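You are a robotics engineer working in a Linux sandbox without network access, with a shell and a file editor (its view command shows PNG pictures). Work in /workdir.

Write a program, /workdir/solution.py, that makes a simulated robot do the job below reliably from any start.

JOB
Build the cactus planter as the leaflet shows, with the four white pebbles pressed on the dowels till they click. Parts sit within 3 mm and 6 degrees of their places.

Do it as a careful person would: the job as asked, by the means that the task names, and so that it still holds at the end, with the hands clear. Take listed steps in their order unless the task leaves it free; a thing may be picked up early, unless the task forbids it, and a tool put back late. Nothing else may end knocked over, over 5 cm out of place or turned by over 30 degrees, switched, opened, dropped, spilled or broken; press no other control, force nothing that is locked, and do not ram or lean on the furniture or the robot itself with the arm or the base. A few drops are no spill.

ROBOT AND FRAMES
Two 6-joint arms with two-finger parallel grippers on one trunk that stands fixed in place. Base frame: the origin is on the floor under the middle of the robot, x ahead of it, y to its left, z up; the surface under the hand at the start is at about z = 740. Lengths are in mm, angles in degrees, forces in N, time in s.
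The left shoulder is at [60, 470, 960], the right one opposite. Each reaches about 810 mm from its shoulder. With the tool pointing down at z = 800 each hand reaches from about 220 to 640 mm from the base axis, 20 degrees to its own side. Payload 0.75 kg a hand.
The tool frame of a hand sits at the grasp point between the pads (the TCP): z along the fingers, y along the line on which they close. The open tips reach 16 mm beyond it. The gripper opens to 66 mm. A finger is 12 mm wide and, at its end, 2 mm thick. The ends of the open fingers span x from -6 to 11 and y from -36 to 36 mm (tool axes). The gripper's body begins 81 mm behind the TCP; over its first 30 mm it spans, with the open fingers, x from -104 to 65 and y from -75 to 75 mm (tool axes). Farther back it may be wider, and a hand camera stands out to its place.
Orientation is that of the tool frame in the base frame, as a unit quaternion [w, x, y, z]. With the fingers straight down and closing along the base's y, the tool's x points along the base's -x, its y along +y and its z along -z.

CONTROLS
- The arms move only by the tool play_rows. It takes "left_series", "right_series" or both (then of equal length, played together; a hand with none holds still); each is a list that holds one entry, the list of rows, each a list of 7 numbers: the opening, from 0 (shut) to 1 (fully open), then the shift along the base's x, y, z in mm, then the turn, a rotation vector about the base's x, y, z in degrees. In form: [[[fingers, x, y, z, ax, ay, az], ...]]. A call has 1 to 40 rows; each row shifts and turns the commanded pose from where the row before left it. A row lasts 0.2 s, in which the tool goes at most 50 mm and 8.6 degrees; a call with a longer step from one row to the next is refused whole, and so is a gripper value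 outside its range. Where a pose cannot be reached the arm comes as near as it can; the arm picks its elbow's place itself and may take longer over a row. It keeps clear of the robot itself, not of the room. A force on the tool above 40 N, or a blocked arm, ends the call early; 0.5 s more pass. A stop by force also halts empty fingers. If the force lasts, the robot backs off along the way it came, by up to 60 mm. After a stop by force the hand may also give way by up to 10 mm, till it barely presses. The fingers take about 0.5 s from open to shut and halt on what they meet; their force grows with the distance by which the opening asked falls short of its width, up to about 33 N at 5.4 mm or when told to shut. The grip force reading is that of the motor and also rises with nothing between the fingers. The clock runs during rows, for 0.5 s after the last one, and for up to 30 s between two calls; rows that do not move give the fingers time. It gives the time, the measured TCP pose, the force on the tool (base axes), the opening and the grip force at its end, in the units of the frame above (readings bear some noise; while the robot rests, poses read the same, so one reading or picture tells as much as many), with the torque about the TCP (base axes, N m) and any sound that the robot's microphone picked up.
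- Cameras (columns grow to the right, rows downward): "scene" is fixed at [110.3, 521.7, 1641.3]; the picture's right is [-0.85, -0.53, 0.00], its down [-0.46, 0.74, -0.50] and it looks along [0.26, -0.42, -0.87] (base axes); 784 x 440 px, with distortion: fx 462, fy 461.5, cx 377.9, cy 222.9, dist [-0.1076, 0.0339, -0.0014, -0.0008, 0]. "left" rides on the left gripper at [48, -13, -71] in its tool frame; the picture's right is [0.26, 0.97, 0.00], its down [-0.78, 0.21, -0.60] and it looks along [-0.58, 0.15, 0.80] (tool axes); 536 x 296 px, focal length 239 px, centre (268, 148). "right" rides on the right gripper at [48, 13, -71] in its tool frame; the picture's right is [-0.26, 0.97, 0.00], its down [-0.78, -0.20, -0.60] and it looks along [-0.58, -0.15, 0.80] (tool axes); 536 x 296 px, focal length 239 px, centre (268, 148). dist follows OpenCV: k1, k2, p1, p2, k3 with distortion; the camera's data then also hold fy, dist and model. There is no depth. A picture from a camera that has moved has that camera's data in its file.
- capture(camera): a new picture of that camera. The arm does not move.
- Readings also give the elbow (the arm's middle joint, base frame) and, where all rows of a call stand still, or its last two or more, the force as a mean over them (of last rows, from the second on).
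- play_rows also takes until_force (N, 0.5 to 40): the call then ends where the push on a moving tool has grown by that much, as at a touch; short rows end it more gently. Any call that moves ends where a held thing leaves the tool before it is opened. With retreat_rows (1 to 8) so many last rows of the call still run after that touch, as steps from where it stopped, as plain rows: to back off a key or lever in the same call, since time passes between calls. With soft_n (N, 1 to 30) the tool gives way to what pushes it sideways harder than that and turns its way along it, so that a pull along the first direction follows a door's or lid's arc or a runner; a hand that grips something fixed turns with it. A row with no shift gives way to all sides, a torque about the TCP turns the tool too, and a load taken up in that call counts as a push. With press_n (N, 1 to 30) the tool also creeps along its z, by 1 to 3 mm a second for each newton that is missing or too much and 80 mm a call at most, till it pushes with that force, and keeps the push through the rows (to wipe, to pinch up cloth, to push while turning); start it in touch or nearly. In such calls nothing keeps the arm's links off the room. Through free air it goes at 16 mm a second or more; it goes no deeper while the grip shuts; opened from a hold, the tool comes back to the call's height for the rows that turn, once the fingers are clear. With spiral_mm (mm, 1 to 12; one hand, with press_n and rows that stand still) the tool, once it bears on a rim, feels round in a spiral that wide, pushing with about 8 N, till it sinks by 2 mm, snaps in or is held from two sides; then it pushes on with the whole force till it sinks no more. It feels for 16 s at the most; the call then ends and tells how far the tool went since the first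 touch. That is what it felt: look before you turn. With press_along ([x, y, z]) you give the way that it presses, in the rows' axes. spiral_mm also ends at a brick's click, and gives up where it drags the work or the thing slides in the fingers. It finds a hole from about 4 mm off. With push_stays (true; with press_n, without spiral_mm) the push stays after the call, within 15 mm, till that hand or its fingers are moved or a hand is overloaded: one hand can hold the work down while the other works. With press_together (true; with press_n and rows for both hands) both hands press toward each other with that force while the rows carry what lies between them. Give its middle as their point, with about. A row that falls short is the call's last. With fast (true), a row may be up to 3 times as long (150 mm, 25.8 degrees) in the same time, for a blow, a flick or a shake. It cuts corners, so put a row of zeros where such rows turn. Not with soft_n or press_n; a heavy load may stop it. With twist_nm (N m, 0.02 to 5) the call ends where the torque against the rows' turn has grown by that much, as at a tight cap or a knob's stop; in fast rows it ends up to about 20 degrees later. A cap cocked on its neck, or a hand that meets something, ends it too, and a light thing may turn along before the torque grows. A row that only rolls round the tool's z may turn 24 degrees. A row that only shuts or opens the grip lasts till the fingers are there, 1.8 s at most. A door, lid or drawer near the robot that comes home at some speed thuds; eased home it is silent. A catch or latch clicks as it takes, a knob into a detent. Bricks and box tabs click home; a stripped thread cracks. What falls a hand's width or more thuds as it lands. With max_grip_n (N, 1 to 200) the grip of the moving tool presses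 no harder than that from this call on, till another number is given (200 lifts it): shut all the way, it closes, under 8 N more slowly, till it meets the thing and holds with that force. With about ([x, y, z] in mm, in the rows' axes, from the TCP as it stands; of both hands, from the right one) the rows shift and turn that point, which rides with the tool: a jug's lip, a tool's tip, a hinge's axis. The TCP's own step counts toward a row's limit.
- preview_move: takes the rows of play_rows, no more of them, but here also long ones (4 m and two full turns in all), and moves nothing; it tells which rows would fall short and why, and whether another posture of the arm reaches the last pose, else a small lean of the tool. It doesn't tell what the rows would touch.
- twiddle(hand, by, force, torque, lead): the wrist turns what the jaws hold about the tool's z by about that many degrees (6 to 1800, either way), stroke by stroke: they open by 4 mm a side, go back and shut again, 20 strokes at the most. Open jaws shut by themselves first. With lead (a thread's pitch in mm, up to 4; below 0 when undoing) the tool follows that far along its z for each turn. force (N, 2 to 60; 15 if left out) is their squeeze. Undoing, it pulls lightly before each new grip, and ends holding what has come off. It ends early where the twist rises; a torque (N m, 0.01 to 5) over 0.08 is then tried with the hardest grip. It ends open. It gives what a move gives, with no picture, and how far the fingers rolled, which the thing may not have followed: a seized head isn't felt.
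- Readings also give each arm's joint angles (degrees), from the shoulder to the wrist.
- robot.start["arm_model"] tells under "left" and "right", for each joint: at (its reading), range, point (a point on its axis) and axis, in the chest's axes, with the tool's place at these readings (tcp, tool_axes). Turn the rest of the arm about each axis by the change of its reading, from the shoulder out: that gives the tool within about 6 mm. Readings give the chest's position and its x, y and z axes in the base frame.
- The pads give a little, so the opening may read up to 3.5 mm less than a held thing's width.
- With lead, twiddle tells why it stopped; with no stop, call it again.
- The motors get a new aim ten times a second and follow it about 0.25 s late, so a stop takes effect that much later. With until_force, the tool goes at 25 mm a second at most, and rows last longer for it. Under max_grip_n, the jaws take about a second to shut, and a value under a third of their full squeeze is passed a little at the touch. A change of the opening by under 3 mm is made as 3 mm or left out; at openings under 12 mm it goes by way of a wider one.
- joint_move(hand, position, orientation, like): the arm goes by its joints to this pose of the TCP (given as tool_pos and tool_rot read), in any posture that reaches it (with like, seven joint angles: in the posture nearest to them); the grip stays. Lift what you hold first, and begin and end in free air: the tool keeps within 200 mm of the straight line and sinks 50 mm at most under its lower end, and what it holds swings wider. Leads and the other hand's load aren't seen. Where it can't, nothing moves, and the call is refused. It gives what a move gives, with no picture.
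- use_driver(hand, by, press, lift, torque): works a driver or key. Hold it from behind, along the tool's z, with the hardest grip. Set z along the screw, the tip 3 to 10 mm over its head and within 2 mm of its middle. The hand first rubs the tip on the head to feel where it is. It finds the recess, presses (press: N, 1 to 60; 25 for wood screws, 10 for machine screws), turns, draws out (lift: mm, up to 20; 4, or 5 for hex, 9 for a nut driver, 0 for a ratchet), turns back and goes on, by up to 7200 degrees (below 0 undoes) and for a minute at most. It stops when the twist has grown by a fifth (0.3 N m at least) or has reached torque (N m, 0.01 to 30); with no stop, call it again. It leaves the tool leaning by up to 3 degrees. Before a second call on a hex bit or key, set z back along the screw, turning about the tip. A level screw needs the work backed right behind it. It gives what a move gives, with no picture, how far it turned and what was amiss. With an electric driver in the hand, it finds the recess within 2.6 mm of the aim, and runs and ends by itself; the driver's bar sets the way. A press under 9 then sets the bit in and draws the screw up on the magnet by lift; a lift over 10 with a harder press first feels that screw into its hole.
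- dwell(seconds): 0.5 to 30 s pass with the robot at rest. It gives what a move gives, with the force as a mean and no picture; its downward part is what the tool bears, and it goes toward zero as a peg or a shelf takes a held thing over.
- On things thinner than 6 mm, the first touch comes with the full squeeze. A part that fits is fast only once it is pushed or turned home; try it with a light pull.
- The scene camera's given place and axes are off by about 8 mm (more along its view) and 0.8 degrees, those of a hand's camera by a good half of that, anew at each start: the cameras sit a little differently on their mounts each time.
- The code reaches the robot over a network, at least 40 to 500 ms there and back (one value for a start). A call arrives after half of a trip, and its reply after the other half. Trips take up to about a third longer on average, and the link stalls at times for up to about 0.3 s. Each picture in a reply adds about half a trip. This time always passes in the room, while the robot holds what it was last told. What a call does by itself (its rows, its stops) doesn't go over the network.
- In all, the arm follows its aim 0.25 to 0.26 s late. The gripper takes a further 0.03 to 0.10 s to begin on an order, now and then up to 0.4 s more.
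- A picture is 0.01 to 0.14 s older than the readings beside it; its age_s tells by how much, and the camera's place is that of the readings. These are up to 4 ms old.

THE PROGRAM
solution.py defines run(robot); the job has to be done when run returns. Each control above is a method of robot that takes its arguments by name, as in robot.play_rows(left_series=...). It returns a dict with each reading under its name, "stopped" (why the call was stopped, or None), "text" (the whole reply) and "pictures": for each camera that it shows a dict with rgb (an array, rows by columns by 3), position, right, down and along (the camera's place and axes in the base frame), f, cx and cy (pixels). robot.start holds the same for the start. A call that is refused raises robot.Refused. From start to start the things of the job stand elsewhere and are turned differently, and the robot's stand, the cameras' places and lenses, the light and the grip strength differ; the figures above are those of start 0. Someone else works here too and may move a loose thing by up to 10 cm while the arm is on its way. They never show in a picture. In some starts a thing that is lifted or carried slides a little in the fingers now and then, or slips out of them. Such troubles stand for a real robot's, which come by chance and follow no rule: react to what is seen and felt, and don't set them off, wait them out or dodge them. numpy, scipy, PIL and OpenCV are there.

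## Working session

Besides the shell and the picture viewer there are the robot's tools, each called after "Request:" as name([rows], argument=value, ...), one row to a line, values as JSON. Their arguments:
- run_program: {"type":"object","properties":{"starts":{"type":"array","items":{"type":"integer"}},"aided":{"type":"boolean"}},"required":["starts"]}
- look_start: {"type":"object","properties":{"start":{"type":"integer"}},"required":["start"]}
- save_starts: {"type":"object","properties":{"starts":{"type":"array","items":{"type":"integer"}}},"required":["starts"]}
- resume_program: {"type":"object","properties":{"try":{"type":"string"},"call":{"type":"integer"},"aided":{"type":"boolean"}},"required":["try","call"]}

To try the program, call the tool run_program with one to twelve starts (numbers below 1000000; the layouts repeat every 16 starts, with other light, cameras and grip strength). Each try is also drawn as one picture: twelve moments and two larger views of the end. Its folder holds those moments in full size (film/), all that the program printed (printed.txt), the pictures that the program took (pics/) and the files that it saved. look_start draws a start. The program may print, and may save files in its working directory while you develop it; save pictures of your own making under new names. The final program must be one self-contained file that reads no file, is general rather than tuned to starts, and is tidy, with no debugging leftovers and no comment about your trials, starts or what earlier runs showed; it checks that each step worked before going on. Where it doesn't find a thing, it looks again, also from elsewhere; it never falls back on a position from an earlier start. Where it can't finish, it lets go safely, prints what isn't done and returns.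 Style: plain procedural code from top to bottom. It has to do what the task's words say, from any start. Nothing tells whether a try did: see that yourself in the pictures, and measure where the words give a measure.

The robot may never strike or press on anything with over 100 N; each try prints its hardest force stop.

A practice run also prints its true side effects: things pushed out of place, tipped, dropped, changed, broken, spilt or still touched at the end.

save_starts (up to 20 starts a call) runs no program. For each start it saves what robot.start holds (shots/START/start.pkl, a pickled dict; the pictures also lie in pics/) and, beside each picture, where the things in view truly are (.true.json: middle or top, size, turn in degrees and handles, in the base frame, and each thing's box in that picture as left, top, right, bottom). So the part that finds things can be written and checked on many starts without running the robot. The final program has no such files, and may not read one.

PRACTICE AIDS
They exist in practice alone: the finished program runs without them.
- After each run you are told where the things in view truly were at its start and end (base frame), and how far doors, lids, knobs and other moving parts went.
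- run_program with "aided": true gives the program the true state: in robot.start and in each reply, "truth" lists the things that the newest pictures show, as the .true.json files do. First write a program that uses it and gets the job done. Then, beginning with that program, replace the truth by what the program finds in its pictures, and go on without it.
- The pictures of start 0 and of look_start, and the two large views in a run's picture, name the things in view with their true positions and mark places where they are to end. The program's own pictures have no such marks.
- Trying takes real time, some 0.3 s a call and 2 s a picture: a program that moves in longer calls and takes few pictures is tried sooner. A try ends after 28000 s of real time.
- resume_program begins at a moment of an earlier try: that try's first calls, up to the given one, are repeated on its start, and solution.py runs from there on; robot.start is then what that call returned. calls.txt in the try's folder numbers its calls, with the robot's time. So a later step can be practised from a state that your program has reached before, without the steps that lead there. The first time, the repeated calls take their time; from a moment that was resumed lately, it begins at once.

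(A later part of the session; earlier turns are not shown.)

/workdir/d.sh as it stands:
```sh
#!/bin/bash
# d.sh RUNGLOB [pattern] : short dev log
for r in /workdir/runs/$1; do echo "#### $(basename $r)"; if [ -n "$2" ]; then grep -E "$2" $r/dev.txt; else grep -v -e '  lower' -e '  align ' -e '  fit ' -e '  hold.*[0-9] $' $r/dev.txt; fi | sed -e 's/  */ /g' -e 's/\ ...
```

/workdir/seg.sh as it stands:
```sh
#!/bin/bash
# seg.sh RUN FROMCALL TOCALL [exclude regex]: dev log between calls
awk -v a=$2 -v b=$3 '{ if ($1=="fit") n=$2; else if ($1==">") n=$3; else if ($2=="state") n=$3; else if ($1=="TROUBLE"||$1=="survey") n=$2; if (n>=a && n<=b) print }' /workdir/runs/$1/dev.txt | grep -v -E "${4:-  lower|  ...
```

View /workdir/runs/026_start72/film.png

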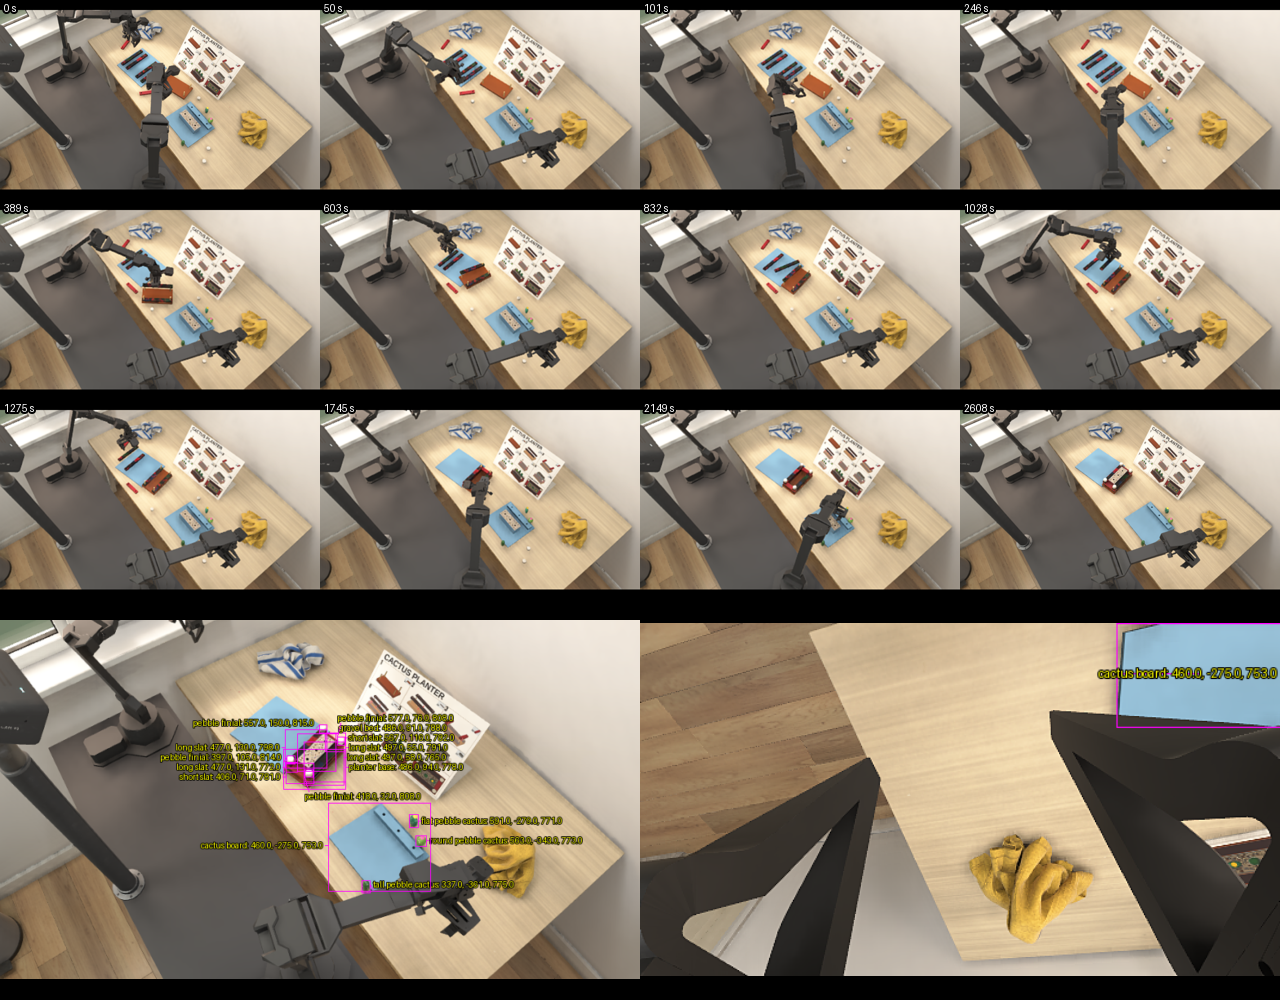

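```bash
cd /workdir; ./seg.sh 026_start72 190 249 'xxxx' | head -60
```

```text
 fit 191 long slat [421.19 0.97] [0.01 -0.01 -0.18 -0.79 0.45 -0.03] [0.97 0.97]
 fit 193 long slat [463.25 0.88] [0.01 -0.01 0.1 0.02 0.1 -0.03] [0.88 0.86]
 align [0.05 -0.15 -0.34] [-0.18 1.39 -6.82]
 align [-0.09 -0.05 -0.11] [-0.98 1.22 -1.47]
 grip 20.7 of 22 tilt 14.0 joints [39.62 43.46 81.58 -13.08 47.18 57.58]
 fit 197 long slat [390.56 0.92] [0.19 -0.15 -0.02 -0.27 0.19 -0.55] [0.92 0.92]
 > gripped 197 long slat true-mine [2.4 -0.4 0.8] z 755.0 tilt 0 /0 dyaw 0 
 hold long slat 390.56 0.93
 SLID long slat 1 0.85 0.94 [-0.07 -0.89 0.2] [0.33 0.25 1.34]
 hold long slat 390.56 0.94
 fit 203 base [908.63 0.92] [-0.01 0.01 0.04 -1.38 0.48 0.06] [0.91 0.91]
 hold long slat 369.32 0.99
 align [-0.41 -0.38 -0.18] [1.12 0.59 -5.92]
 align [-0.17 0.06 -0.23] [-0.56 1.28 -2.74]
 align [-0.17 0.06 -0.22] [-0.76 1.39 -1.23]
 align [-0.62 -0.14 -0.14] [0.1 -0.09 1.27]
 > aligned 209 long slat true-mine [1.1 -0.5 1.8] z 819.0 tilt 1 /1 dyaw 1 
 lower [-0.79 -0.57 0.1] [0.65 -0.09 -7.71] lag 0
 lower [-0.73 -0.34 0.23] [-0.14 0.45 -6.6] lag 1.34
 lower [-0.69 -0.23 0.24] [-0.27 0.79 -5.49] lag 2.68
 lower [-0.69 -0.23 0.23] [-0.37 0.99 -5.39] lag 5.53
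 wiggle 5.39 [-0.37 0.99 -5.39]
 lower [-0.88 -0.18 -0.04] [-0.06 1.06 -2.19] lag 0.72
 lower [-0.77 -0.21 -0.02] [-0.04 1.01 -0.77] lag 1.09
 entry gap 0.77 joints [50.33 48.25 60.42 -2.34 60.15 15.12]
 lower [-1.07 -0.35 0.08] [-0.6 0.5 -39.74] lag 1.46
 lower [-1.13 -0.21 -0.04] [-1.04 0.61 -37.34] lag 6.85
 lower [-1.09 -0.11 -0.04] [-1.67 1.15 -35.12] lag 12.53
 wiggle 35.12 [-1.67 1.15 -35.12]
 lower [-1.15 -0.21 0.18] [-2.53 2.12 -31.69] lag 7.39
 lower [-0.99 -0.14 0.09] [-3.55 1.9 -29.87] lag 13.65
 wiggle 29.87 [-3.55 1.9 -29.87]
 lower [-0.73 -0.12 0.01] [-4.83 3.13 -26.53] lag 8.64
 lower [-0.52 0.05 -0.2] [-4.97 3.24 -26.12] lag 17.03
 SLID long slat 1 0.24 0.9 [0.08 7.78 0.56] [-1.34 0.68 -2.55]
 hold long slat 329.93 0.9
 seat gap 28.78
 > FAILED 223 long slat true-mine [-5.2 -0.8 4.8] z 796.0 tilt 11 /8 dyaw 1 
 SLID long slat 1 0.75 0.84 [-0.05 1.56 0.03] [0.18 0.18 0.62]
 hold long slat 170.26 0.84
 hold long slat 167.58 0.88
 fit 229 base [1013.13 0.04] [0. -0. 0.23 0.22 -1.18 0.] [0.03 0.03]
TROUBLE 229 the planter is not where it was
 SLID long slat 1 0.13 0.78 [0.2 4.2 0.96] [-2.89 0.28 -3.22]
 hold long slat 167.57 0.78
 lower [1.3 2.21 1.38] [-9.38 11.68 -36.83] lag 3.92
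 lower [0.02 1.58 0.83] [-7.57 7.33 -36.67] lag 7.68
 fits [0.1 0.16] [-472.37 -340.76]
 recognise long slat 0.16 [505.47 161.59 758.8] 88.73
 fits [0.6 0.91] [162.46 403.24]
 recognise long slat 0.91 [492.85 86.17 763.57] 4.88
 fits [0.15 0.44] [-396.69 57.73]
 recognise long slat 0.44 [490.69 80.89 751.73] 10.06
 fits [0.44 0.43] [59.93 47.36]
 recognise long slat 0.44 [497.98 80.01 750.43] 2.16
 fits [0.24 0.27] [-127.97 -110.7]
 recognise long slat 0.27 [519.84 175.98 763.39] 37.66
 fits [0.05 0.05] [-311.57 -265.84]
 recognise long slat 0.05 [588.9 192.56 757.39] 88.18
 fits [0.1 0.14] [-311.56 -299.77]
```

```bash
cd /workdir; for r in runs/026_start*; do echo -n "$(basename $r): "; grep -E "> (SEATED|FAILED)" $r/dev.txt | awk '{k=$4; if($5=="slat"||$5=="cactus") k=substr($4,1,1) substr($5,1,1); else k=substr($4,1,1); printf "%s%s ", k, ($2=="FAILED"?"!" $3:"")}'; echo; done; grep -h "SLID" runs/026_*/dev.txt | awk '{print $2,$3,($3=="slat"||$3=="cactus")?$4:$3}' | sort | uniq -c
```

```text
026_start72: ls ls!223 ls!535 ls!560 ls!580 ls!604 ls!632 ls!650 ls ss ss ls ls p p p p b!1213 b!1232 b!1254 b!1303 b 
026_start73: ls ls ss ss ls ls p p p p b!614 b!643 b!668 b tc!943 tc!963 tc!977 tc!991 tc!1010 tc rc fc!1108 fc 
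026_start74: ls ls 
026_start75: ls ls 
026_start76: ls ls ss ss ls ls!370 ls p p p!534 p p b tc fc rc 
026_start77: ls ls ss ss ls ls p p p p b fc rc tc 
026_start78: ls ls!180 ls!198 ls ss ss ls ls p p p p b tc!673 tc!690 tc fc rc 
026_start79: ls ls 
026_start80: ls ls ss ss!228 ss ls ls p p p p b tc fc rc 
026_start81: ls ls!222 ls ss ss ls!358 ls!376 ls!390 ls ls!435 ls!455 ls!467 ls p!521 p p p p b fc rc tc 
026_start82: ls ls ss ss ls!288 ls ls p p p p b fc rc tc 
026_start85: ls ls ss ss ls ls p p p p b rc fc tc 
     15 bed 1 1
      3 bed 44 44
      9 flat cactus 1
     52 long slat 1
     17 pebble 1 1
      1 pebble 44 44
      3 round cactus 1
     17 short slat 1
      7 tall cactus 1
```

```bash
cd /workdir; for s in 81 78 73; do ./d.sh 026_start$s '> (aligned|FAILED)|entry gap|seat gap|SLID' | awk '/aligned/{if(l)print l; l=$3" "$4" "$5; for(i=6;i<=NF;i++) l=l" "$i; next} /entry gap/{l=l" |e "$3" j"$5" "$6" "$7" "$8" "$9" "$10; next} /seat gap/{l=l" |s "$3; next} /FAILED/{l=l" FAILED"; next} /SLID/{l=l" *"; next} {print} END{print l}' | sed 's/true-mine//; s/\([0-9]\)\.[0-9][0-9]\b/\1/g' | cut -c1-170; done
```

```text
#### 026_start81
 *
170 long slat  [1.2 0.6 0.7] z 817.0 tilt 1 /0 dyaw 0 |e -6 j[62 60 41 -12 54 -144] |s 1 *
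216 long slat  [1.5 1.1 0.5] z 818.0 tilt 1 /1 dyaw 0 |e 5 j[55 50 58 -10 44.3 -150.1] FAILED
234 long slat  [1. 0.3 0.9] z 817.0 tilt 0 /1 dyaw -0 |e -1 j[55 50 59 -10 44.3 -149] |s 0
273 short slat  [0.5 -0.5 0.5] z 819.0 tilt 1 /0 dyaw 0 |e 0 j[36 30 102 34 15 -50] |s 0
311 short slat  [-0.2 1.3 0.1] z 819.0 tilt 1 /0 dyaw -0 |e -1 j[54 52 52 17 69 -73] |s 1
353 long slat  [1.4 0.3 0.7] z 816.0 tilt 1 /0 dyaw -1 |e 5 j[62 55 52 -18 41 -139] FAILED * *
370 long slat  [1. 1.4 1.5] z 819.0 tilt 1 /1 dyaw 0 |e 5 j[62 55 51 -18 42 -138] FAILED
385 long slat  [0.8 1.9 1.9] z 817.0 tilt 1 /1 dyaw 0 |e 5 j[62 56 49 -17 43 -140] FAILED
398 long slat  [1.2 1.5 1.8] z 818.0 tilt 1 /1 dyaw -1 |e -0 j[63.2 55 51 -18 42 -138] |s 0
429 long slat  [1.7 1.5 0.1] z 819.0 tilt 1 /1 dyaw -0 |e 6.5 j[54 55 47 -4 56.9 -157] FAILED *
450 long slat  [1.5 1.7 0.6] z 815.0 tilt 1 /1 dyaw 0 |e 5 j[54 55 46 -4 58.3 -157] FAILED
461 long slat  [1.8 1.7 1.3] z 821.0 tilt 0 /1 dyaw 0 |e 5 j[54.4 56 45 -4 58 -157] FAILED
475 long slat  [0.8 2.3 1.9] z 814.0 tilt 0 /1 dyaw 0 |e -0 j[54 55 48 -4 56.8 -156] |s 0
515 pebble  [1.7 -0.8 1.9] z 823.0 tilt 0 /0 dyaw -3 |e 5 j[37 44.3 70 10 47 142] FAILED *
532 pebble  [1.3 -0.6 0.7] z 822.0 tilt 3 /0 dyaw -3 |e -0 j[37.8 45.2 69 9 48 143] |s -0
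585 pebble  [-0.4 -0.9 0.3] z 821.0 tilt 0 /0 dyaw -2 |e 0 j[57 48 60 -3 63 -10] |s -1
636 pebble  [-0.3 -1.7 1.1] z 822.0 tilt 0 /0 dyaw -1 |e 0 j[39 41 73 -4 63 -43] |s -1
686 pebble  [-0.7 -0.7 0.5] z 823.0 tilt 0 /0 dyaw -5 |e -0.3 j[58 49 60 -4 83 4] |s 0
741 bed  [1.2 -2.1 -0.1] z 825.0 tilt 1 /0 dyaw -1 |e -0 j[49 42 65 -4 69 -92] |s 0 * *
786 flat cactus  [1.5 0.5 0.3] z 845.0 tilt 4 /4 dyaw 1 |e -2 j[57.2 38 83 -51.1 53 99] |s 1
827 round cactus  [0.4 -0.2 0.7] z 841.0 tilt 1 /1 dyaw 0 |e -0.3 j[62 46 63 -26 73.8 107] |s 0
864 tall cactus  [1. -0.1 0.5] z 850.0 tilt 2 /1 dyaw 5 |e -1 j[57 43 65 -28 72 103] |s 1
#### 026_start78
138 long slat  [0. -1.3 -0.9] z 815.0 tilt 0 /0 dyaw 0 |e -0 j[60 51.2 56.7 -9 53 -150] |s 1
175 long slat  [2.3 -0.4 0.9] z 817.0 tilt 0 /0 dyaw 0 |e 6 j[52 50 55 -3 60 17] FAILED
192 long slat  [2.4 -0.2 1.2] z 820.0 tilt 0 /0 dyaw -0 |e 5 j[52 50 55 -3 59 17] FAILED
204 long slat  [2.1 -0.2 1.] z 819.0 tilt 0 /0 dyaw -0 |e 0 j[52 50 56 -3 59 17] |s 0.8
261 short slat  [0.3 1.8 0.2] z 820.0 tilt 1 /0 dyaw -0 |e -2 j[41 50 55 3.1 67 -8] |s 1
298 short slat  [0.1 -0.5 0.3] z 816.0 tilt 0 /0 dyaw 0 |e -1 j[54 43 70 7 63 105] |s 0
334 long slat  [0.1 -1. 0.2] z 819.0 tilt 0 /0 dyaw 0 |e 0 j[60 50 57 -9 52 -150] |s 1.1
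368 long slat  [2. 0.3 0.3] z 820.0 tilt 1 /1 dyaw 0 |e -0 j[52 50 56 -3 58 18] |s 1 *
414 pebble  [-1.2 -0.4 0.1] z 821.0 tilt 3 /1 dyaw -4 |e 0.8 j[55 56 45 9 70 139] |s -0.2
467 pebble  [0.4 1.9 0.8] z 821.0 tilt 0 /1 dyaw -1 |e -1 j[39 49 60 14 51.1 -33] |s -0
519 pebble  [-0. -0.3 0.7] z 822.0 tilt 1 /1 dyaw 1 |e -1 j[39 42 71 6 61 136] |s -0 *
570 pebble  [0.2 1.3 0.8] z 821.0 tilt 2 /0 dyaw -1 |e -0.2 j[58 44 67 3 66 -51] * |s 1
622 bed  [-1.5 1.7 -0.] z 827.0 tilt 0 /0 dyaw -0 |e -0 j[50 52 46 1 80 -89] |s 0
667 tall cactus  [0.2 2. 0.9] z 850.0 tilt 0 /0 dyaw 0 |e 6 j[38 39 81 53 47 -87.6] FAILED
684 tall cactus  [-0. 2.2 1.4] z 851.0 tilt 1 /1 dyaw -2 |e 6 j[39 38 81 53 47 -87] FAILED * *
698 tall cactus  [-0.2 1.9 0.7] z 847.0 tilt 0 /0 dyaw -4 |e 0 j[38 38 83 52 46 -90] |s 0
736 flat cactus  [-0.3 0.3 1.8] z 847.0 tilt 0 /1 dyaw 1 |e -0.6 j[50.7 51 50 -13 77 92] |s 0
773 round cactus  [-0.5 0.3 1.8] z 840.0 tilt 1 /1 dyaw 2 |e -0.7 j[64.5 51 54 -27 75 96] |s 0
#### 026_start73
 * *
139 long slat  [-2.5 -0.9 -2.1] z 815.0 tilt 0 /0 dyaw -0 |e 0 j[49.7 48 60 14 53 149.3] * |s 2
180 long slat  [1.3 0.1 0.1] z 817.0 tilt 0 /0 dyaw 0 |e 0 j[58 47 61 8 58 -19] * |s 1 *
222 short slat  [0.3 0. 2.] z 818.0 tilt 1 /0 dyaw -0 |e 0 j[44.8 40.3 74.5 -0 68.7 26] * |s 0
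256 short slat  [-0.7 0.1 0.5] z 818.0 tilt 1 /0 dyaw 0 |e -1 j[52 43 69 2 68 68] |s 1
297 long slat  [0.2 -0.8 -0.3] z 813.0 tilt 0 /0 dyaw -0 |e 0 j[50 54 48 9 64 -26] |s 2.1
334 long slat  [0.6 -1.1 -1.2] z 816.0 tilt 1 /0 dyaw -0 |e -0 j[58 54 48 4 71 -16] * |s 1
377 pebble  [-0.6 1. 0.5] z 820.0 tilt 0 /1 dyaw 6 |e -1 j[61 41 76 -0 43 -2] * |s -0
433 pebble  [-0.9 1.6 0.2] z 818.0 tilt 0 /0 dyaw -3 |e 0 j[55 48 64 2 41 -10.1] * |s 0.5 *
489 pebble  [-1.6 0.1 0.6] z 822.0 tilt 3 /0 dyaw 4 |e 0 j[48 34 86 -4 63.6 108] |s -0.7 * *
538 pebble  [-2.5 2.3 1.4] z 822.0 tilt 6 /0 dyaw -12 |e -2 j[45 43 71 -7 62 -135] |s -0 *
588 bed  [-2.1 -0.9 1.1] z 823.0 tilt 1 /1 dyaw 0 |e -0 j[50 43 62 4 72 121] * * |s 13 FAILED *
627 bed  [-1.3 0.2 0.1] z 827.0 tilt 0 /0 dyaw 0 |e -1 j[54 53 46 -4 87 126] * * |s 13 FAILED
651 bed  [-1.2 -2. 0.8] z 823.0 tilt 0 /0 dyaw 0 |e -0 j[57 65 24 -12.9 104.8 127.8] * * |s 13 FAILED * * *
811 bed  [-2.1 -0.4 0.4] z 824.0 tilt 1 /1 dyaw 0 |e 0.2 j[53 43 63 -2 76 131] |s 0
936 tall cactus  [-3.3 -0.5 3.1] z 854.0 tilt 2 /1 dyaw -18 |e 3 j[72 46 76.6 -62 73 -62] FAILED *
956 tall cactus  [-2.8 0.8 2.9] z 853.0 tilt 1 /1 dyaw -16 |e 4 j[71.7 45 77 -62.8 72 -63] FAILED *
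971 tall cactus  [-3.2 0.2 1.7] z 853.0 tilt 1 /1 dyaw -14 |e 5 j[71 44 79 -64.2 70 -63] FAILED
984 tall cactus  [-3. 0.3 2.] z 853.0 tilt 1 /1 dyaw -13 |e 5 j[72 44 79 -64 70 -62] FAILED
1004 tall cactus  [-3.1 0.1 1.9] z 852.0 tilt 1 /0 dyaw -13 |e 5 j[71 45.3 79 -64 70 -62] FAILED *
1020 tall cactus  [-3.4 0.7 1.8] z 850.0 tilt 1 /0 dyaw -10 |e 0 j[71 44 82 -65 68 -61] |s 0.8
1059 round cactus  [-0.2 1.2 1.1] z 841.0 tilt 1 /1 dyaw -0 |e 0.2 j[51 43 67 16 59 -57] |s 0 *
1102 flat cactus  [-0.3 1.9 0.9] z 845.0 tilt 0 /1 dyaw -1 |e 6 j[44.4 34 79 13 62 -62] FAILED
1121 flat cactus  [-0.6 2. 1.6] z 847.0 tilt 1 /1 dyaw -0 |e -0 j[44 35 80 13 62.4 -62] * |s 2
```

```bash
cd /workdir; ./seg.sh 026_start73 560 745 '  align |fits|recognise' | awk '/lower/{sub(/lower \[[^]]*\]/,"lo")} {print}' | cut -c1-120 | head -100
```

```text
 > PRESSED 563 pebble true-mine [0.3 0.7 0.4] z 807.0 tilt 0 /0 dyaw -18 
=== state 563 t 1163.5
take bed right cost 0.11
 fit 571 bed [555.13 0.99] [0.01 -0. 0.01 0.29 -0.2 -0.04] [0.99 0.99]
 fit 573 bed [629.78 0.92] [-0.01 0.01 -0.04 0.09 0. -0.01] [0.92 0.92]
 grip 49.8 of 50.0 tilt -7.0 joints [23.09 30.08 97.98 7.57 51.78 104.93]
 fit 577 bed [634.35 0.95] [0.15 0.06 0.03 -0.25 -0.89 -0.47] [0.95 0.94]
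 > gripped 577 bed true-mine [-0.9 -1.5 0.4] z 774.0 tilt 0 /0 dyaw -0 
 hold bed 634.35 0.94
 hold bed 634.35 0.97
 fit 583 base [70.35 0.79] [0. -0.01 0.24 -0.36 0.94 -0.06] [0.73 0.73]
 SLID bed 1 0.19 0.94 [-0.1 1.5 0.02] [-0.45 0.14 6.72]
 hold bed 634.34 0.94
 > aligned 588 bed true-mine [-2.1 -0.9 1.1] z 823.0 tilt 1 /1 dyaw 0 
 lo [-0.6 0.48 -6.41] lag 2.25
 lo [-1.63 -0.83 -5.77] lag 4.29
 wiggle 5.77 [-1.63 -0.83 -5.77]
 lo [-0.41 -0.4 -2.1] lag 0
 lo [-0.79 -0.7 -2.02] lag 2.38
 lo [-0.35 -0.06 0.83] lag 0.61
 entry gap -0.83 joints [50.65 43.56 62.72 4.65 72.54 121.13]
 lo [0.44 1.13 -12.03] lag 0
 lo [-0.58 -0.15 -5.02] lag 0
 lo [-2.22 -1.09 -3.67] lag 3.0
 lo [-2.14 -1.49 -3.58] lag 6.53
 lo [-2.45 -1.52 -3.56] lag 10.08
 wiggle 3.56 [-2.45 -1.52 -3.56]
 lo [-2.85 -2.79 -3.59] lag 10.08
 wiggle 3.59 [-2.85 -2.79 -3.59]
 lo [-2.57 -3.12 -3.2] lag 9.49
 lo [-2.75 -2.99 -3.19] lag 12.67
 lo [-2.13 -2.17 -1.85] lag 0.93
 lo [-1.88 -2.1 -0.03] lag 0.7
 SLID bed 1 0.37 0.51 [-0.06 3.9 0.97] [-0.47 1.14 -2.37]
 SLID bed 44 0.51 0.74 [-0.81 9.66 -1.29] [6.1 -0.67 -9.39]
 hold bed 604.98 0.74
 seat gap 13.23
 > FAILED 614 bed true-mine [0.6 -0.6 1.6] z 797.0 tilt 11 /14 dyaw 0 
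 SLID bed 1 0.7 0.93 [-0.52 -2.45 0.33] [-0.22 -0.12 -2.09]
 hold bed 551.68 0.93
 hold bed 582.92 0.93
 fit 620 base [0. 0.] [0.01 0. -0.09 -0.98 0.56 0.01] [0.73 0.73]
 hold bed 582.91 0.97
 > aligned 627 bed true-mine [-1.3 0.2 0.1] z 827.0 tilt 0 /0 dyaw 0 
 lo [-0.85 -0.79 -10.79] lag 1.28
 lo [1.77 -0.06 -6.28] lag 0
 lo [0.67 -1.24 -3.1] lag 0
 lo [0.77 1.78 1.45] lag 0
 entry gap -1.45 joints [54.07 53.37 46.91 -4.68 87.78 126.55]
 lo [-1.73 -2.14 -16.82] lag 3.4
 lo [-2.14 -0.62 -9.21] lag 0.98
 lo [-2.1 1.28 -4.22] lag 2.49
 lo [-2.23 0.87 -4.3] lag 6.71
 lo [-2.52 0.43 -4.22] lag 10.89
 wiggle 4.22 [-2.52 0.43 -4.22]
 lo [-3.28 -0.96 -4.16] lag 10.8
 wiggle 4.16 [-3.28 -0.96 -4.16]
 lo [-2.62 -2.1 -3.93] lag 10.45
 lo [-2.83 -2.35 -13.7] lag 8.66
 lo [-2.86 -2.67 -13.28] lag 17.04
 wiggle 13.28 [-2.86 -2.67 -13.28]
 lo [-2.81 -3.66 -13.] lag 16.61
 wiggle 13.0 [-2.81 -3.66 -13.]
 lo [-2.84 -4.43 -12.66] lag 16.11
 SLID bed 1 0.23 0.45 [-0.09 2.11 1.29] [-2.52 0.06 -0.44]
 SLID bed 44 0.45 0.98 [0.01 8.96 -1.29] [4.2 -0.23 -0.32]
 hold bed 582.91 0.98
 seat gap 13.63
 > FAILED 643 bed true-mine [0.3 -0.8 0.9] z 797.0 tilt 11 /11 dyaw 1 
 hold bed 620.22 0.93
 hold bed 620.22 0.93
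 > aligned 651 bed true-mine [-1.2 -2. 0.8] z 823.0 tilt 0 /0 dyaw 0 
 lo [-1.01 -1.62 -8.21] lag 3.0
 lo [-0.69 0.78 -2.59] lag 0
 lo [-0.02 1.18 0.33] lag 0
 entry gap -0.33 joints [57.22 65.35 24.77 -12.9 104.8 127.8]
 lo [-0.34 -2.5 -16.9] lag 1.86
 lo [-1.1 -0.77 -11.65] lag 2.98
 lo [-2.8 -0.2 -4.18] lag 0.77
 lo [-2.84 -0.15 -4.09] lag 4.82
 lo [-2.94 -0.23 -4.02] lag 8.8
 lo [-1.83 1.87 -1.01] lag 8.31
 lo [-3.76 -1.01 -4.03] lag 10.81
 wiggle 4.03 [-3.76 -1.01 -4.03]
 lo [-3.77 -1.77 -3.94] lag 10.68
 wiggle 3.94 [-3.77 -1.77 -3.94]
 lo [-3.76 -2.49 -3.75] lag 10.4
 lo [-3.79 -2.62 -13.54] lag 8.68
 lo [-3.44 -2.34 -13.35] lag 17.4
 wiggle 13.35 [-3.44 -2.34 -13.35]
 lo [-3.54 -2.63 -13.15] lag 17.1
 wiggle 13.15 [-3.54 -2.63 -13.15]
 lo [-3.4 -3.71 -12.28] lag 15.78
 SLID bed 1 0.33 0.38 [-0.1 6.54 0.97] [-1.17 0.32 0.45]
 SLID bed 44 0.38 0.96 [0.04 4.38 -0.82] [3.12 -0.25 -2.26]
 hold bed 620.22 0.96
 seat gap 13.91
 > FAILED 668 bed true-mine [-0.2 -1.2 0.6] z 797.0 tilt 11 /11 dyaw 0 
 hold bed 664.37 0.92
 no way with this hold
```

```bash
cd /workdir; ./d.sh '026_start*' 'CHECKED|^ off' | awk '/CHECKED/{l=$0; next} /off/{print l, $0; next} {print}' | sed 's/> CHECKED//; s/true-mine//' | cut -c1-140
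```

```text
#### 026_start72
#### 026_start73
  1140 flat cactus  [-0.5 -0. 0.9] z 825.0 tilt 0 /1 dyaw -0   off 0.31 [0.66 -0.82 -0.19]
  1146 tall cactus  [0. -1. -0.1] z 829.0 tilt 0 /1 dyaw 38   off -48.15 [-0.26 -0.24 0.3]
#### 026_start74
#### 026_start75
#### 026_start76
  776 flat cactus  [-0.1 -0.5 0.7] z 825.0 tilt 0 /0 dyaw 2   off -3.23 [-0.77 -0.69 0.04]
  782 tall cactus  [-0.1 -1.3 0.] z 829.0 tilt 0 /1 dyaw 7   off -0.02 [-0.47 0.2 0.24]
  788 round cactus  [0.1 -0.5 0.9] z 819.0 tilt 0 /0 dyaw 5   off -4.55 [-0.29 -0.4 -0.65]
  817 round cactus  [0.2 -0.4 0.8] z 819.0 tilt 0 /0 dyaw 3   off 0.89 [-0.48 0.65 -0.57]
  823 bed  [0.5 -1. 0.8] z 784.0 tilt 0 /0 dyaw 0   off -0.13 [2.32 0.65 0.23]
  846 bed  [0.3 -0.9 0.4] z 784.0 tilt 0 /0 dyaw 0   off -0.07 [0.95 -0.68 0.61]
#### 026_start77
  1282 flat cactus  [0.6 -0.9 0.8] z 825.0 tilt 0 /1 dyaw 1   off -1.34 [-1.12 0.07 -0.02]
  1288 tall cactus  [-0.4 -0.5 -0.1] z 829.0 tilt 0 /1 dyaw 2   off -1.91 [-0.63 -0.36 0.34]
  1295 round cactus  [-1. -0.4 0.8] z 819.0 tilt 0 /0 dyaw -5   off 2.81 [-0.37 0.4 -0.55]
  1301 bed  [-0.8 -0.6 0.6] z 784.0 tilt 0 /0 dyaw 0   off -0.11 [-1.29 -1.75 0.37]
  1323 bed  [-0.6 0.7 1.] z 784.0 tilt 0 /0 dyaw -0   off 0.07 [-0.47 0.97 0.04]
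#### 026_start78
  790 flat cactus  [-0.4 0.5 0.7] z 825.0 tilt 0 /0 dyaw 1   off 0.56 [0.54 -0.65 0.04]
  796 tall cactus  [-0.2 -0.1 0.3] z 829.0 tilt 0 /0 dyaw 5   off -8.7 [-0.67 -0.37 -0.01]
  820 tall cactus  [-0.3 1.3 0.] z 829.0 tilt 0 /1 dyaw 3   off 1.9 [-0.75 -0.22 0.25]
  826 round cactus  [0. 0.2 1.] z 819.0 tilt 0 /0 dyaw 3   off -1.34 [-0.59 -0.04 -0.78]
  832 bed  [-0.1 0.5 0.8] z 784.0 tilt 0 /0 dyaw 0   off -0.05 [-0.94 2.54 0.16]
  855 bed  [0.2 -0.4 1.] z 784.0 tilt 0 /0 dyaw 0   off -0.16 [1.16 0.18 0.04]
#### 026_start79
#### 026_start80
  709 flat cactus  [1.8 -1.2 0.6] z 825.0 tilt 0 /1 dyaw 4   off -2.66 [-0.19 -0.14 0.1]
  715 tall cactus  [0.7 -0.1 -0.4] z 829.0 tilt 0 /0 dyaw -2   off -12.64 [0.14 -0.27 0.62]
  737 tall cactus  [1.3 0.3 -0.4] z 829.0 tilt 0 /0 dyaw -5   off 2.78 [0.06 -0.52 0.69]
  744 round cactus  [1.2 -0. 0.8] z 819.0 tilt 0 /0 dyaw 0   off -4.09 [-0.04 -0.5 -0.52]
  750 bed  [0.6 0.3 0.6] z 784.0 tilt 0 /0 dyaw 0   off -0.05 [2.49 -1.17 0.36]
#### 026_start81
  883 flat cactus  [0.2 -0.4 0.5] z 825.0 tilt 0 /0 dyaw 0   off 1.58 [0.25 0.09 0.28]
  889 tall cactus  [0.9 -0.3 -0.1] z 829.0 tilt 0 /0 dyaw 0   off 4.6 [0.11 0.34 0.39]
  915 tall cactus  [1. -0.5 -0.2] z 829.0 tilt 0 /0 dyaw 2   off -0.97 [0.61 0.23 0.43]
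  921 round cactus  [0.9 -0.1 0.6] z 819.0 tilt 0 /0 dyaw 3   off -2.9 [-0.64 0.65 -0.38]
  927 bed  [1.2 -0.3 0.7] z 784.0 tilt 0 /0 dyaw 0   off -0.01 [1.03 0.69 0.29]
#### 026_start82
  727 flat cactus  [0.8 -0.1 1.] z 825.0 tilt 0 /0 dyaw -0   off 0.99 [-0.86 0. -0.21]
  733 tall cactus  [-0.1 -0.4 -0.] z 829.0 tilt 0 /1 dyaw -2   off -3.58 [-0.26 0.43 0.25]
  739 round cactus  [1.4 0.1 0.7] z 819.0 tilt 0 /1 dyaw 2   off -1.15 [-0.37 0.43 -0.48]
  745 bed  [0.4 -0. 0.7] z 784.0 tilt 0 /0 dyaw 0   off -0.09 [1.11 1.37 0.31]
#### 026_start85
```

```bash
cd /workdir; grep -n "TROUBLE" runs/026_start80/dev.txt | head -2 | cut -c1-80; n=$(grep "TROUBLE" runs/026_start80/dev.txt | head -1 | awk '{print $2}'); ./seg.sh 026_start80 $((n-32)) $((n+90)) 'fits' | awk '/lower/{sub(/lower \[[^]]*\]/,"lo")} {print}' | cut -c1-130 | head -60
```

```text
724:TROUBLE 782 the left arm stopped: stopped in row 1 (left hand): the force on
765:TROUBLE 862 a tall cactus is not to be seen
 fit 750 base [321.73 0.42] [0.01 -0.01 -0.04 0.28 0.02 0.06] [0.81 0.81]
 fit 750 bed [481.74 0.95] [0.01 -0.02 0.04 -0.09 -0.1 0.01] [0.81 0.81]
 there? close bed 481.79 0.95
 > CHECKED 750 bed true-mine [0.6 0.3 0.6] z 784.0 tilt 0 /0 dyaw 0 
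 off -0.05 [2.49 -1.17 0.36]
take bed left cost 0.42
 fit 752 bed [256.93 0.99] [-0.02 0. 0.01 -0.25 0.04 -0.05] [0.99 0.99]
 fit 754 bed [320.44 1.] [-0.03 -0.02 -0.01 0.12 0.11 0.06] [1. 1.]
 align [0.24 -0.5 -0.95] [-0.66 6.33 -36.13]
 align [-0.34 -0.38 -0.7] [-0.47 3.53 -31.87]
 align [-1.5 -0.94 -0.05] [1.78 0.42 -24.36]
 align [-1.49 -0.75 0.2] [0.89 0.92 -18.28]
 align [-2.06 -0.64 0.45] [0.07 -0.36 -11.22]
 align [-1.81 -0.44 0.14] [0.01 -0.33 -6.25]
 align [-2.06 -0.86 0.04] [1.1 -1.2 -0.42]
 grip 49.9 of 50.0 tilt 14.0 joints [46.19 50.89 56.56 12.16 66.21 -48.52]
 fit 763 bed [366.8 0.98] [0.02 0.16 0.09 -0.21 0.33 -0.09] [0.98 0.98]
 > gripped 763 bed true-mine [1. 0.6 0.7] z 784.0 tilt 0 /1 dyaw 0 
 align [-0.69 -1.35 -0.71] [2.22 3.28 -25.82]
 align [-0.76 -0.76 -0.42] [1.02 2.55 -22.39]
 align [-0.84 -0.66 -0.26] [0.76 2.31 -22.31]
 align [-0.67 -0.15 0.02] [-0.92 3.33 -21.45]
 align [-0.92 -0.07 -0.04] [-1.74 0.97 -16.98]
 align [-0.91 -0.06 0.04] [-1.94 1.18 -16.78]
 align [-0.92 -0.23 0.04] [-2.06 1.47 -16.76]
 align [-1. -0.15 -0.05] [-2.11 1.94 -16.77]
 align [-1.17 -0.49 -0.16] [-1.99 1.11 -9.35]
 align [-1.01 -0.49 -0.15] [-2.07 1.29 -9.24]
 lo [-2.07 2.24 -9.58] lag 0
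 lo [-1.98 2.56 -8.08] lag 0.76
 lo [-2.01 2.71 -7.69] lag 3.17
 lo [-2.09 2.6 -5.09] lag 2.27
 lo [-2. 2.5 -4.89] lag 4.97
TROUBLE 782 the left arm stopped: stopped in row 1 (left hand): the force on the tool passed its limit at 40 N (the readings are f
 fit 844 base [1456.28 0.96] [-0.02 0. -0.11 -0.28 0.36 0.18] [0.62 0.6]
 fit 844 bed [1816.35 0.44] [-0. 0.03 -2.18 2.15 -0.44 0.21] [0.62 0.6]
 there pebble 468.16 0.92
 there pebble 510.21 0.93
 there pebble 494.75 0.95
 there pebble 436.87 0.9
 there round cactus 1066.37 0.47
 fit 850 base [147.25 0.96] [0.01 -0.02 0.13 -0.01 0.11 0.04] [0.66 0.62]
 fit 850 bed [831.37 0.53] [0.06 0.04 -0.84 -1.67 0.01 0.14] [0.66 0.62]
 there? close round cactus 681.38 0.56
 there tall cactus 802.61 0.3
 fit 856 base [180.79 0.88] [0.02 -0.01 -0.15 -0.08 -0.3 -0.] [0.56 0.55]
 fit 856 bed [674.33 0.45] [0.01 -0. -0.85 0.09 2.35 -0.08] [0.56 0.55]
 there? close tall cactus 498.08 0.32
 there flat cactus 975.47 0.28
 fit 862 base [205.78 0.45] [0.02 0.01 0.13 0.57 -0.14 -0.01] [0.48 0.49]
 fit 862 bed [748.76 0.28] [-0.01 -0. -0.38 -1.13 0.07 0.1] [0.48 0.49]
 there? close flat cactus 619.3 0.27
 recognise flat cactus 0.34 [733.43 181.13 776.75] 0.96
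 recognise flat cactus 0.45 [698.75 33.96 750.89] 86.34
 recognise flat cactus 0.39 [714.04 53.34 747.01] 82.78
 recognise flat cactus 0.35 [708.34 183.14 776.11] 2.19
 recognise flat cactus 0.38 [713.75 11.57 749.42] 94.52
 recognise tall cactus 0.44 [659.84 -62.09 755.22] 89.48
 recognise tall cactus 0.44 [706.74 52.78 743.9] 89.84
 recognise tall cactus 0.45 [685.14 -72.64 753.28] 95.42
```

```bash
cd /workdir; for r in runs/026_start*; do echo -n "$(basename $r | cut -c10-): "; awk '/^take/{h=substr($(NF-2),1,1)} /  align/{ if(!p){s=$0; sub(/.*\[/,"",s); sub(/\]/,"",s); split(s,a," "); printf "%s%.0f ", h, a[3]} p=1; next} {p=0}' $r/dev.txt; echo; done | cut -c1-330
```

```text
72: l-8 r-6 l-7 l-7 l-5 l-7 l-6 l-8 l-10 l-8 l-8 l-10 l-10 l-7 l-14 l-13 l-11 l-13 l-13 l-12 l-13 l-15 l-13 l-12 l-13 l-14 r-5 r-8 r-6 r-17 r-7 r-6 r-17 l-10 l-11 l-15 r-5 r-5 r-15 r-7 r-2 r-7 r-6 r-7 r-1 r-4 r-10 r-8 
73: r-8 l-8 l-7 l-4 l-8 l-8 r-5 r-8 l-7 l-9 l-7 l-6 l-9 l-7 r-5 r-5 r-9 r-8 r-7 r-12 r-4 r-5 r-9 r-5 r-4 r-7 r-2 r5 r-10 r-2 r-5 r-4 r-7 r-3 r-5 r-8 r-11 r-19 r-22 r-21 r-19 r-20 r-20 r-18 r-18 r-19 r-18 r-17 r-17 r-18 
74: l-7 l-7 l-6 l-7 l-8 l-5 l-6 
75: r-6 l-8 r-8 r-10 l-6 l-5 l-7 l-6 
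76: r-7 r-10 r-5 l-8 l-5 l-7 l-5 l-10 l-7 r-6 r-8 r-6 r-3 l-7 l-5 l-4 r-6 r-4 r-8 r-5 r-6 r-8 r-6 r-9 r-5 r-8 r-4 r-4 r-6 r-2 r-2 r-7 r-2 r-3 r-4 r-5 r-4 r-3 r-3 r-3 r-5 r-1 
77: l-6 r-6 l-7 l-5 l-10 l-5 l-6 l-6 l-5 l-4 l-5 l-3 l-4 l-3 l-3 r-10 r-6 r-11 r-7 r-8 r-5 r-5 r-4 r3 r2 r-1 r-116 r-106 r-107 r-122 r-123 r-122 l-4 l-4 l-14 r-7 r-4 r-5 r-6 r-5 r-11 r-10 r-6 r-6 l-3 l-2 
78: l-8 r-6 l-5 l-5 l-6 l-4 l-4 l-5 l-6 r-6 r-7 l-6 l-5 l-5 l-5 l-6 l-5 r-7 r-8 r-6 r-6 r-7 r-10 r-8 r-6 r-11 r-7 r-8 r-10 r-5 r-9 r-8 r-9 r-7 r-7 r-11 r-8 r-12 r-9 r-9 l-4 l-3 l-4 l1 
79: r-7 r-11 r-8 r-6 l-5 l-6 
80: l-9 l-6 l-5 l-4 l-4 r-7 r-7 l-4 l-5 l-4 l-4 l-5 l-2 l-3 l-3 l-2 l-7 r-6 r-4 r-8 r-4 r-5 r-8 r-5 r-7 r-9 r-3 r-4 r-4 l-5 l-41 r-3 r-1 r-3 r7 r1 r-1 l-36 l-26 
81: l-8 r-8 r-10 l-6 l-6 l-8 l-9 l-7 r-11 r-7 l-8 l-10 l-8 l-6 l-4 l-9 l-7 l-8 l-7 l-6 l-13 l-9 r-7 r-9 r-7 r-10 r-8 r-7 r-11 r-7 r-6 r-11 r-8 r-9 r-9 r-6 r-7 r-7 r-14 r-9 r-11 r-8 r-7 r-8 r-7 r-7 
82: l-8 l-7 l-7 l-7 l-5 l-6 r-6 r-8 l-8 l-6 l-8 l-9 l-7 l-8 l-8 r-9 r-10 r-12 l-8 l-7 l-10 r-7 r-8 r-13 r-8 r-9 r-11 r-7 r-10 r-8 l-11 l-6 r-9 r-8 r-9 r-8 
85: l-7 l-7 r-7 l-7 l-3 l-5 l-5 l-6 l-5 l-6 r-7 r-6 l-6 l-6 l-6 l-6 l-6 l-4 r-8 r-8 r-9 r-8 r-7 r-10 r-8 r-5 r-9 r-6 r-8 r-13 r-6 r-4 r-7 r-8 r-39 r-20 r-88 r-9 r-8 r-4 r-6 r-6 
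```

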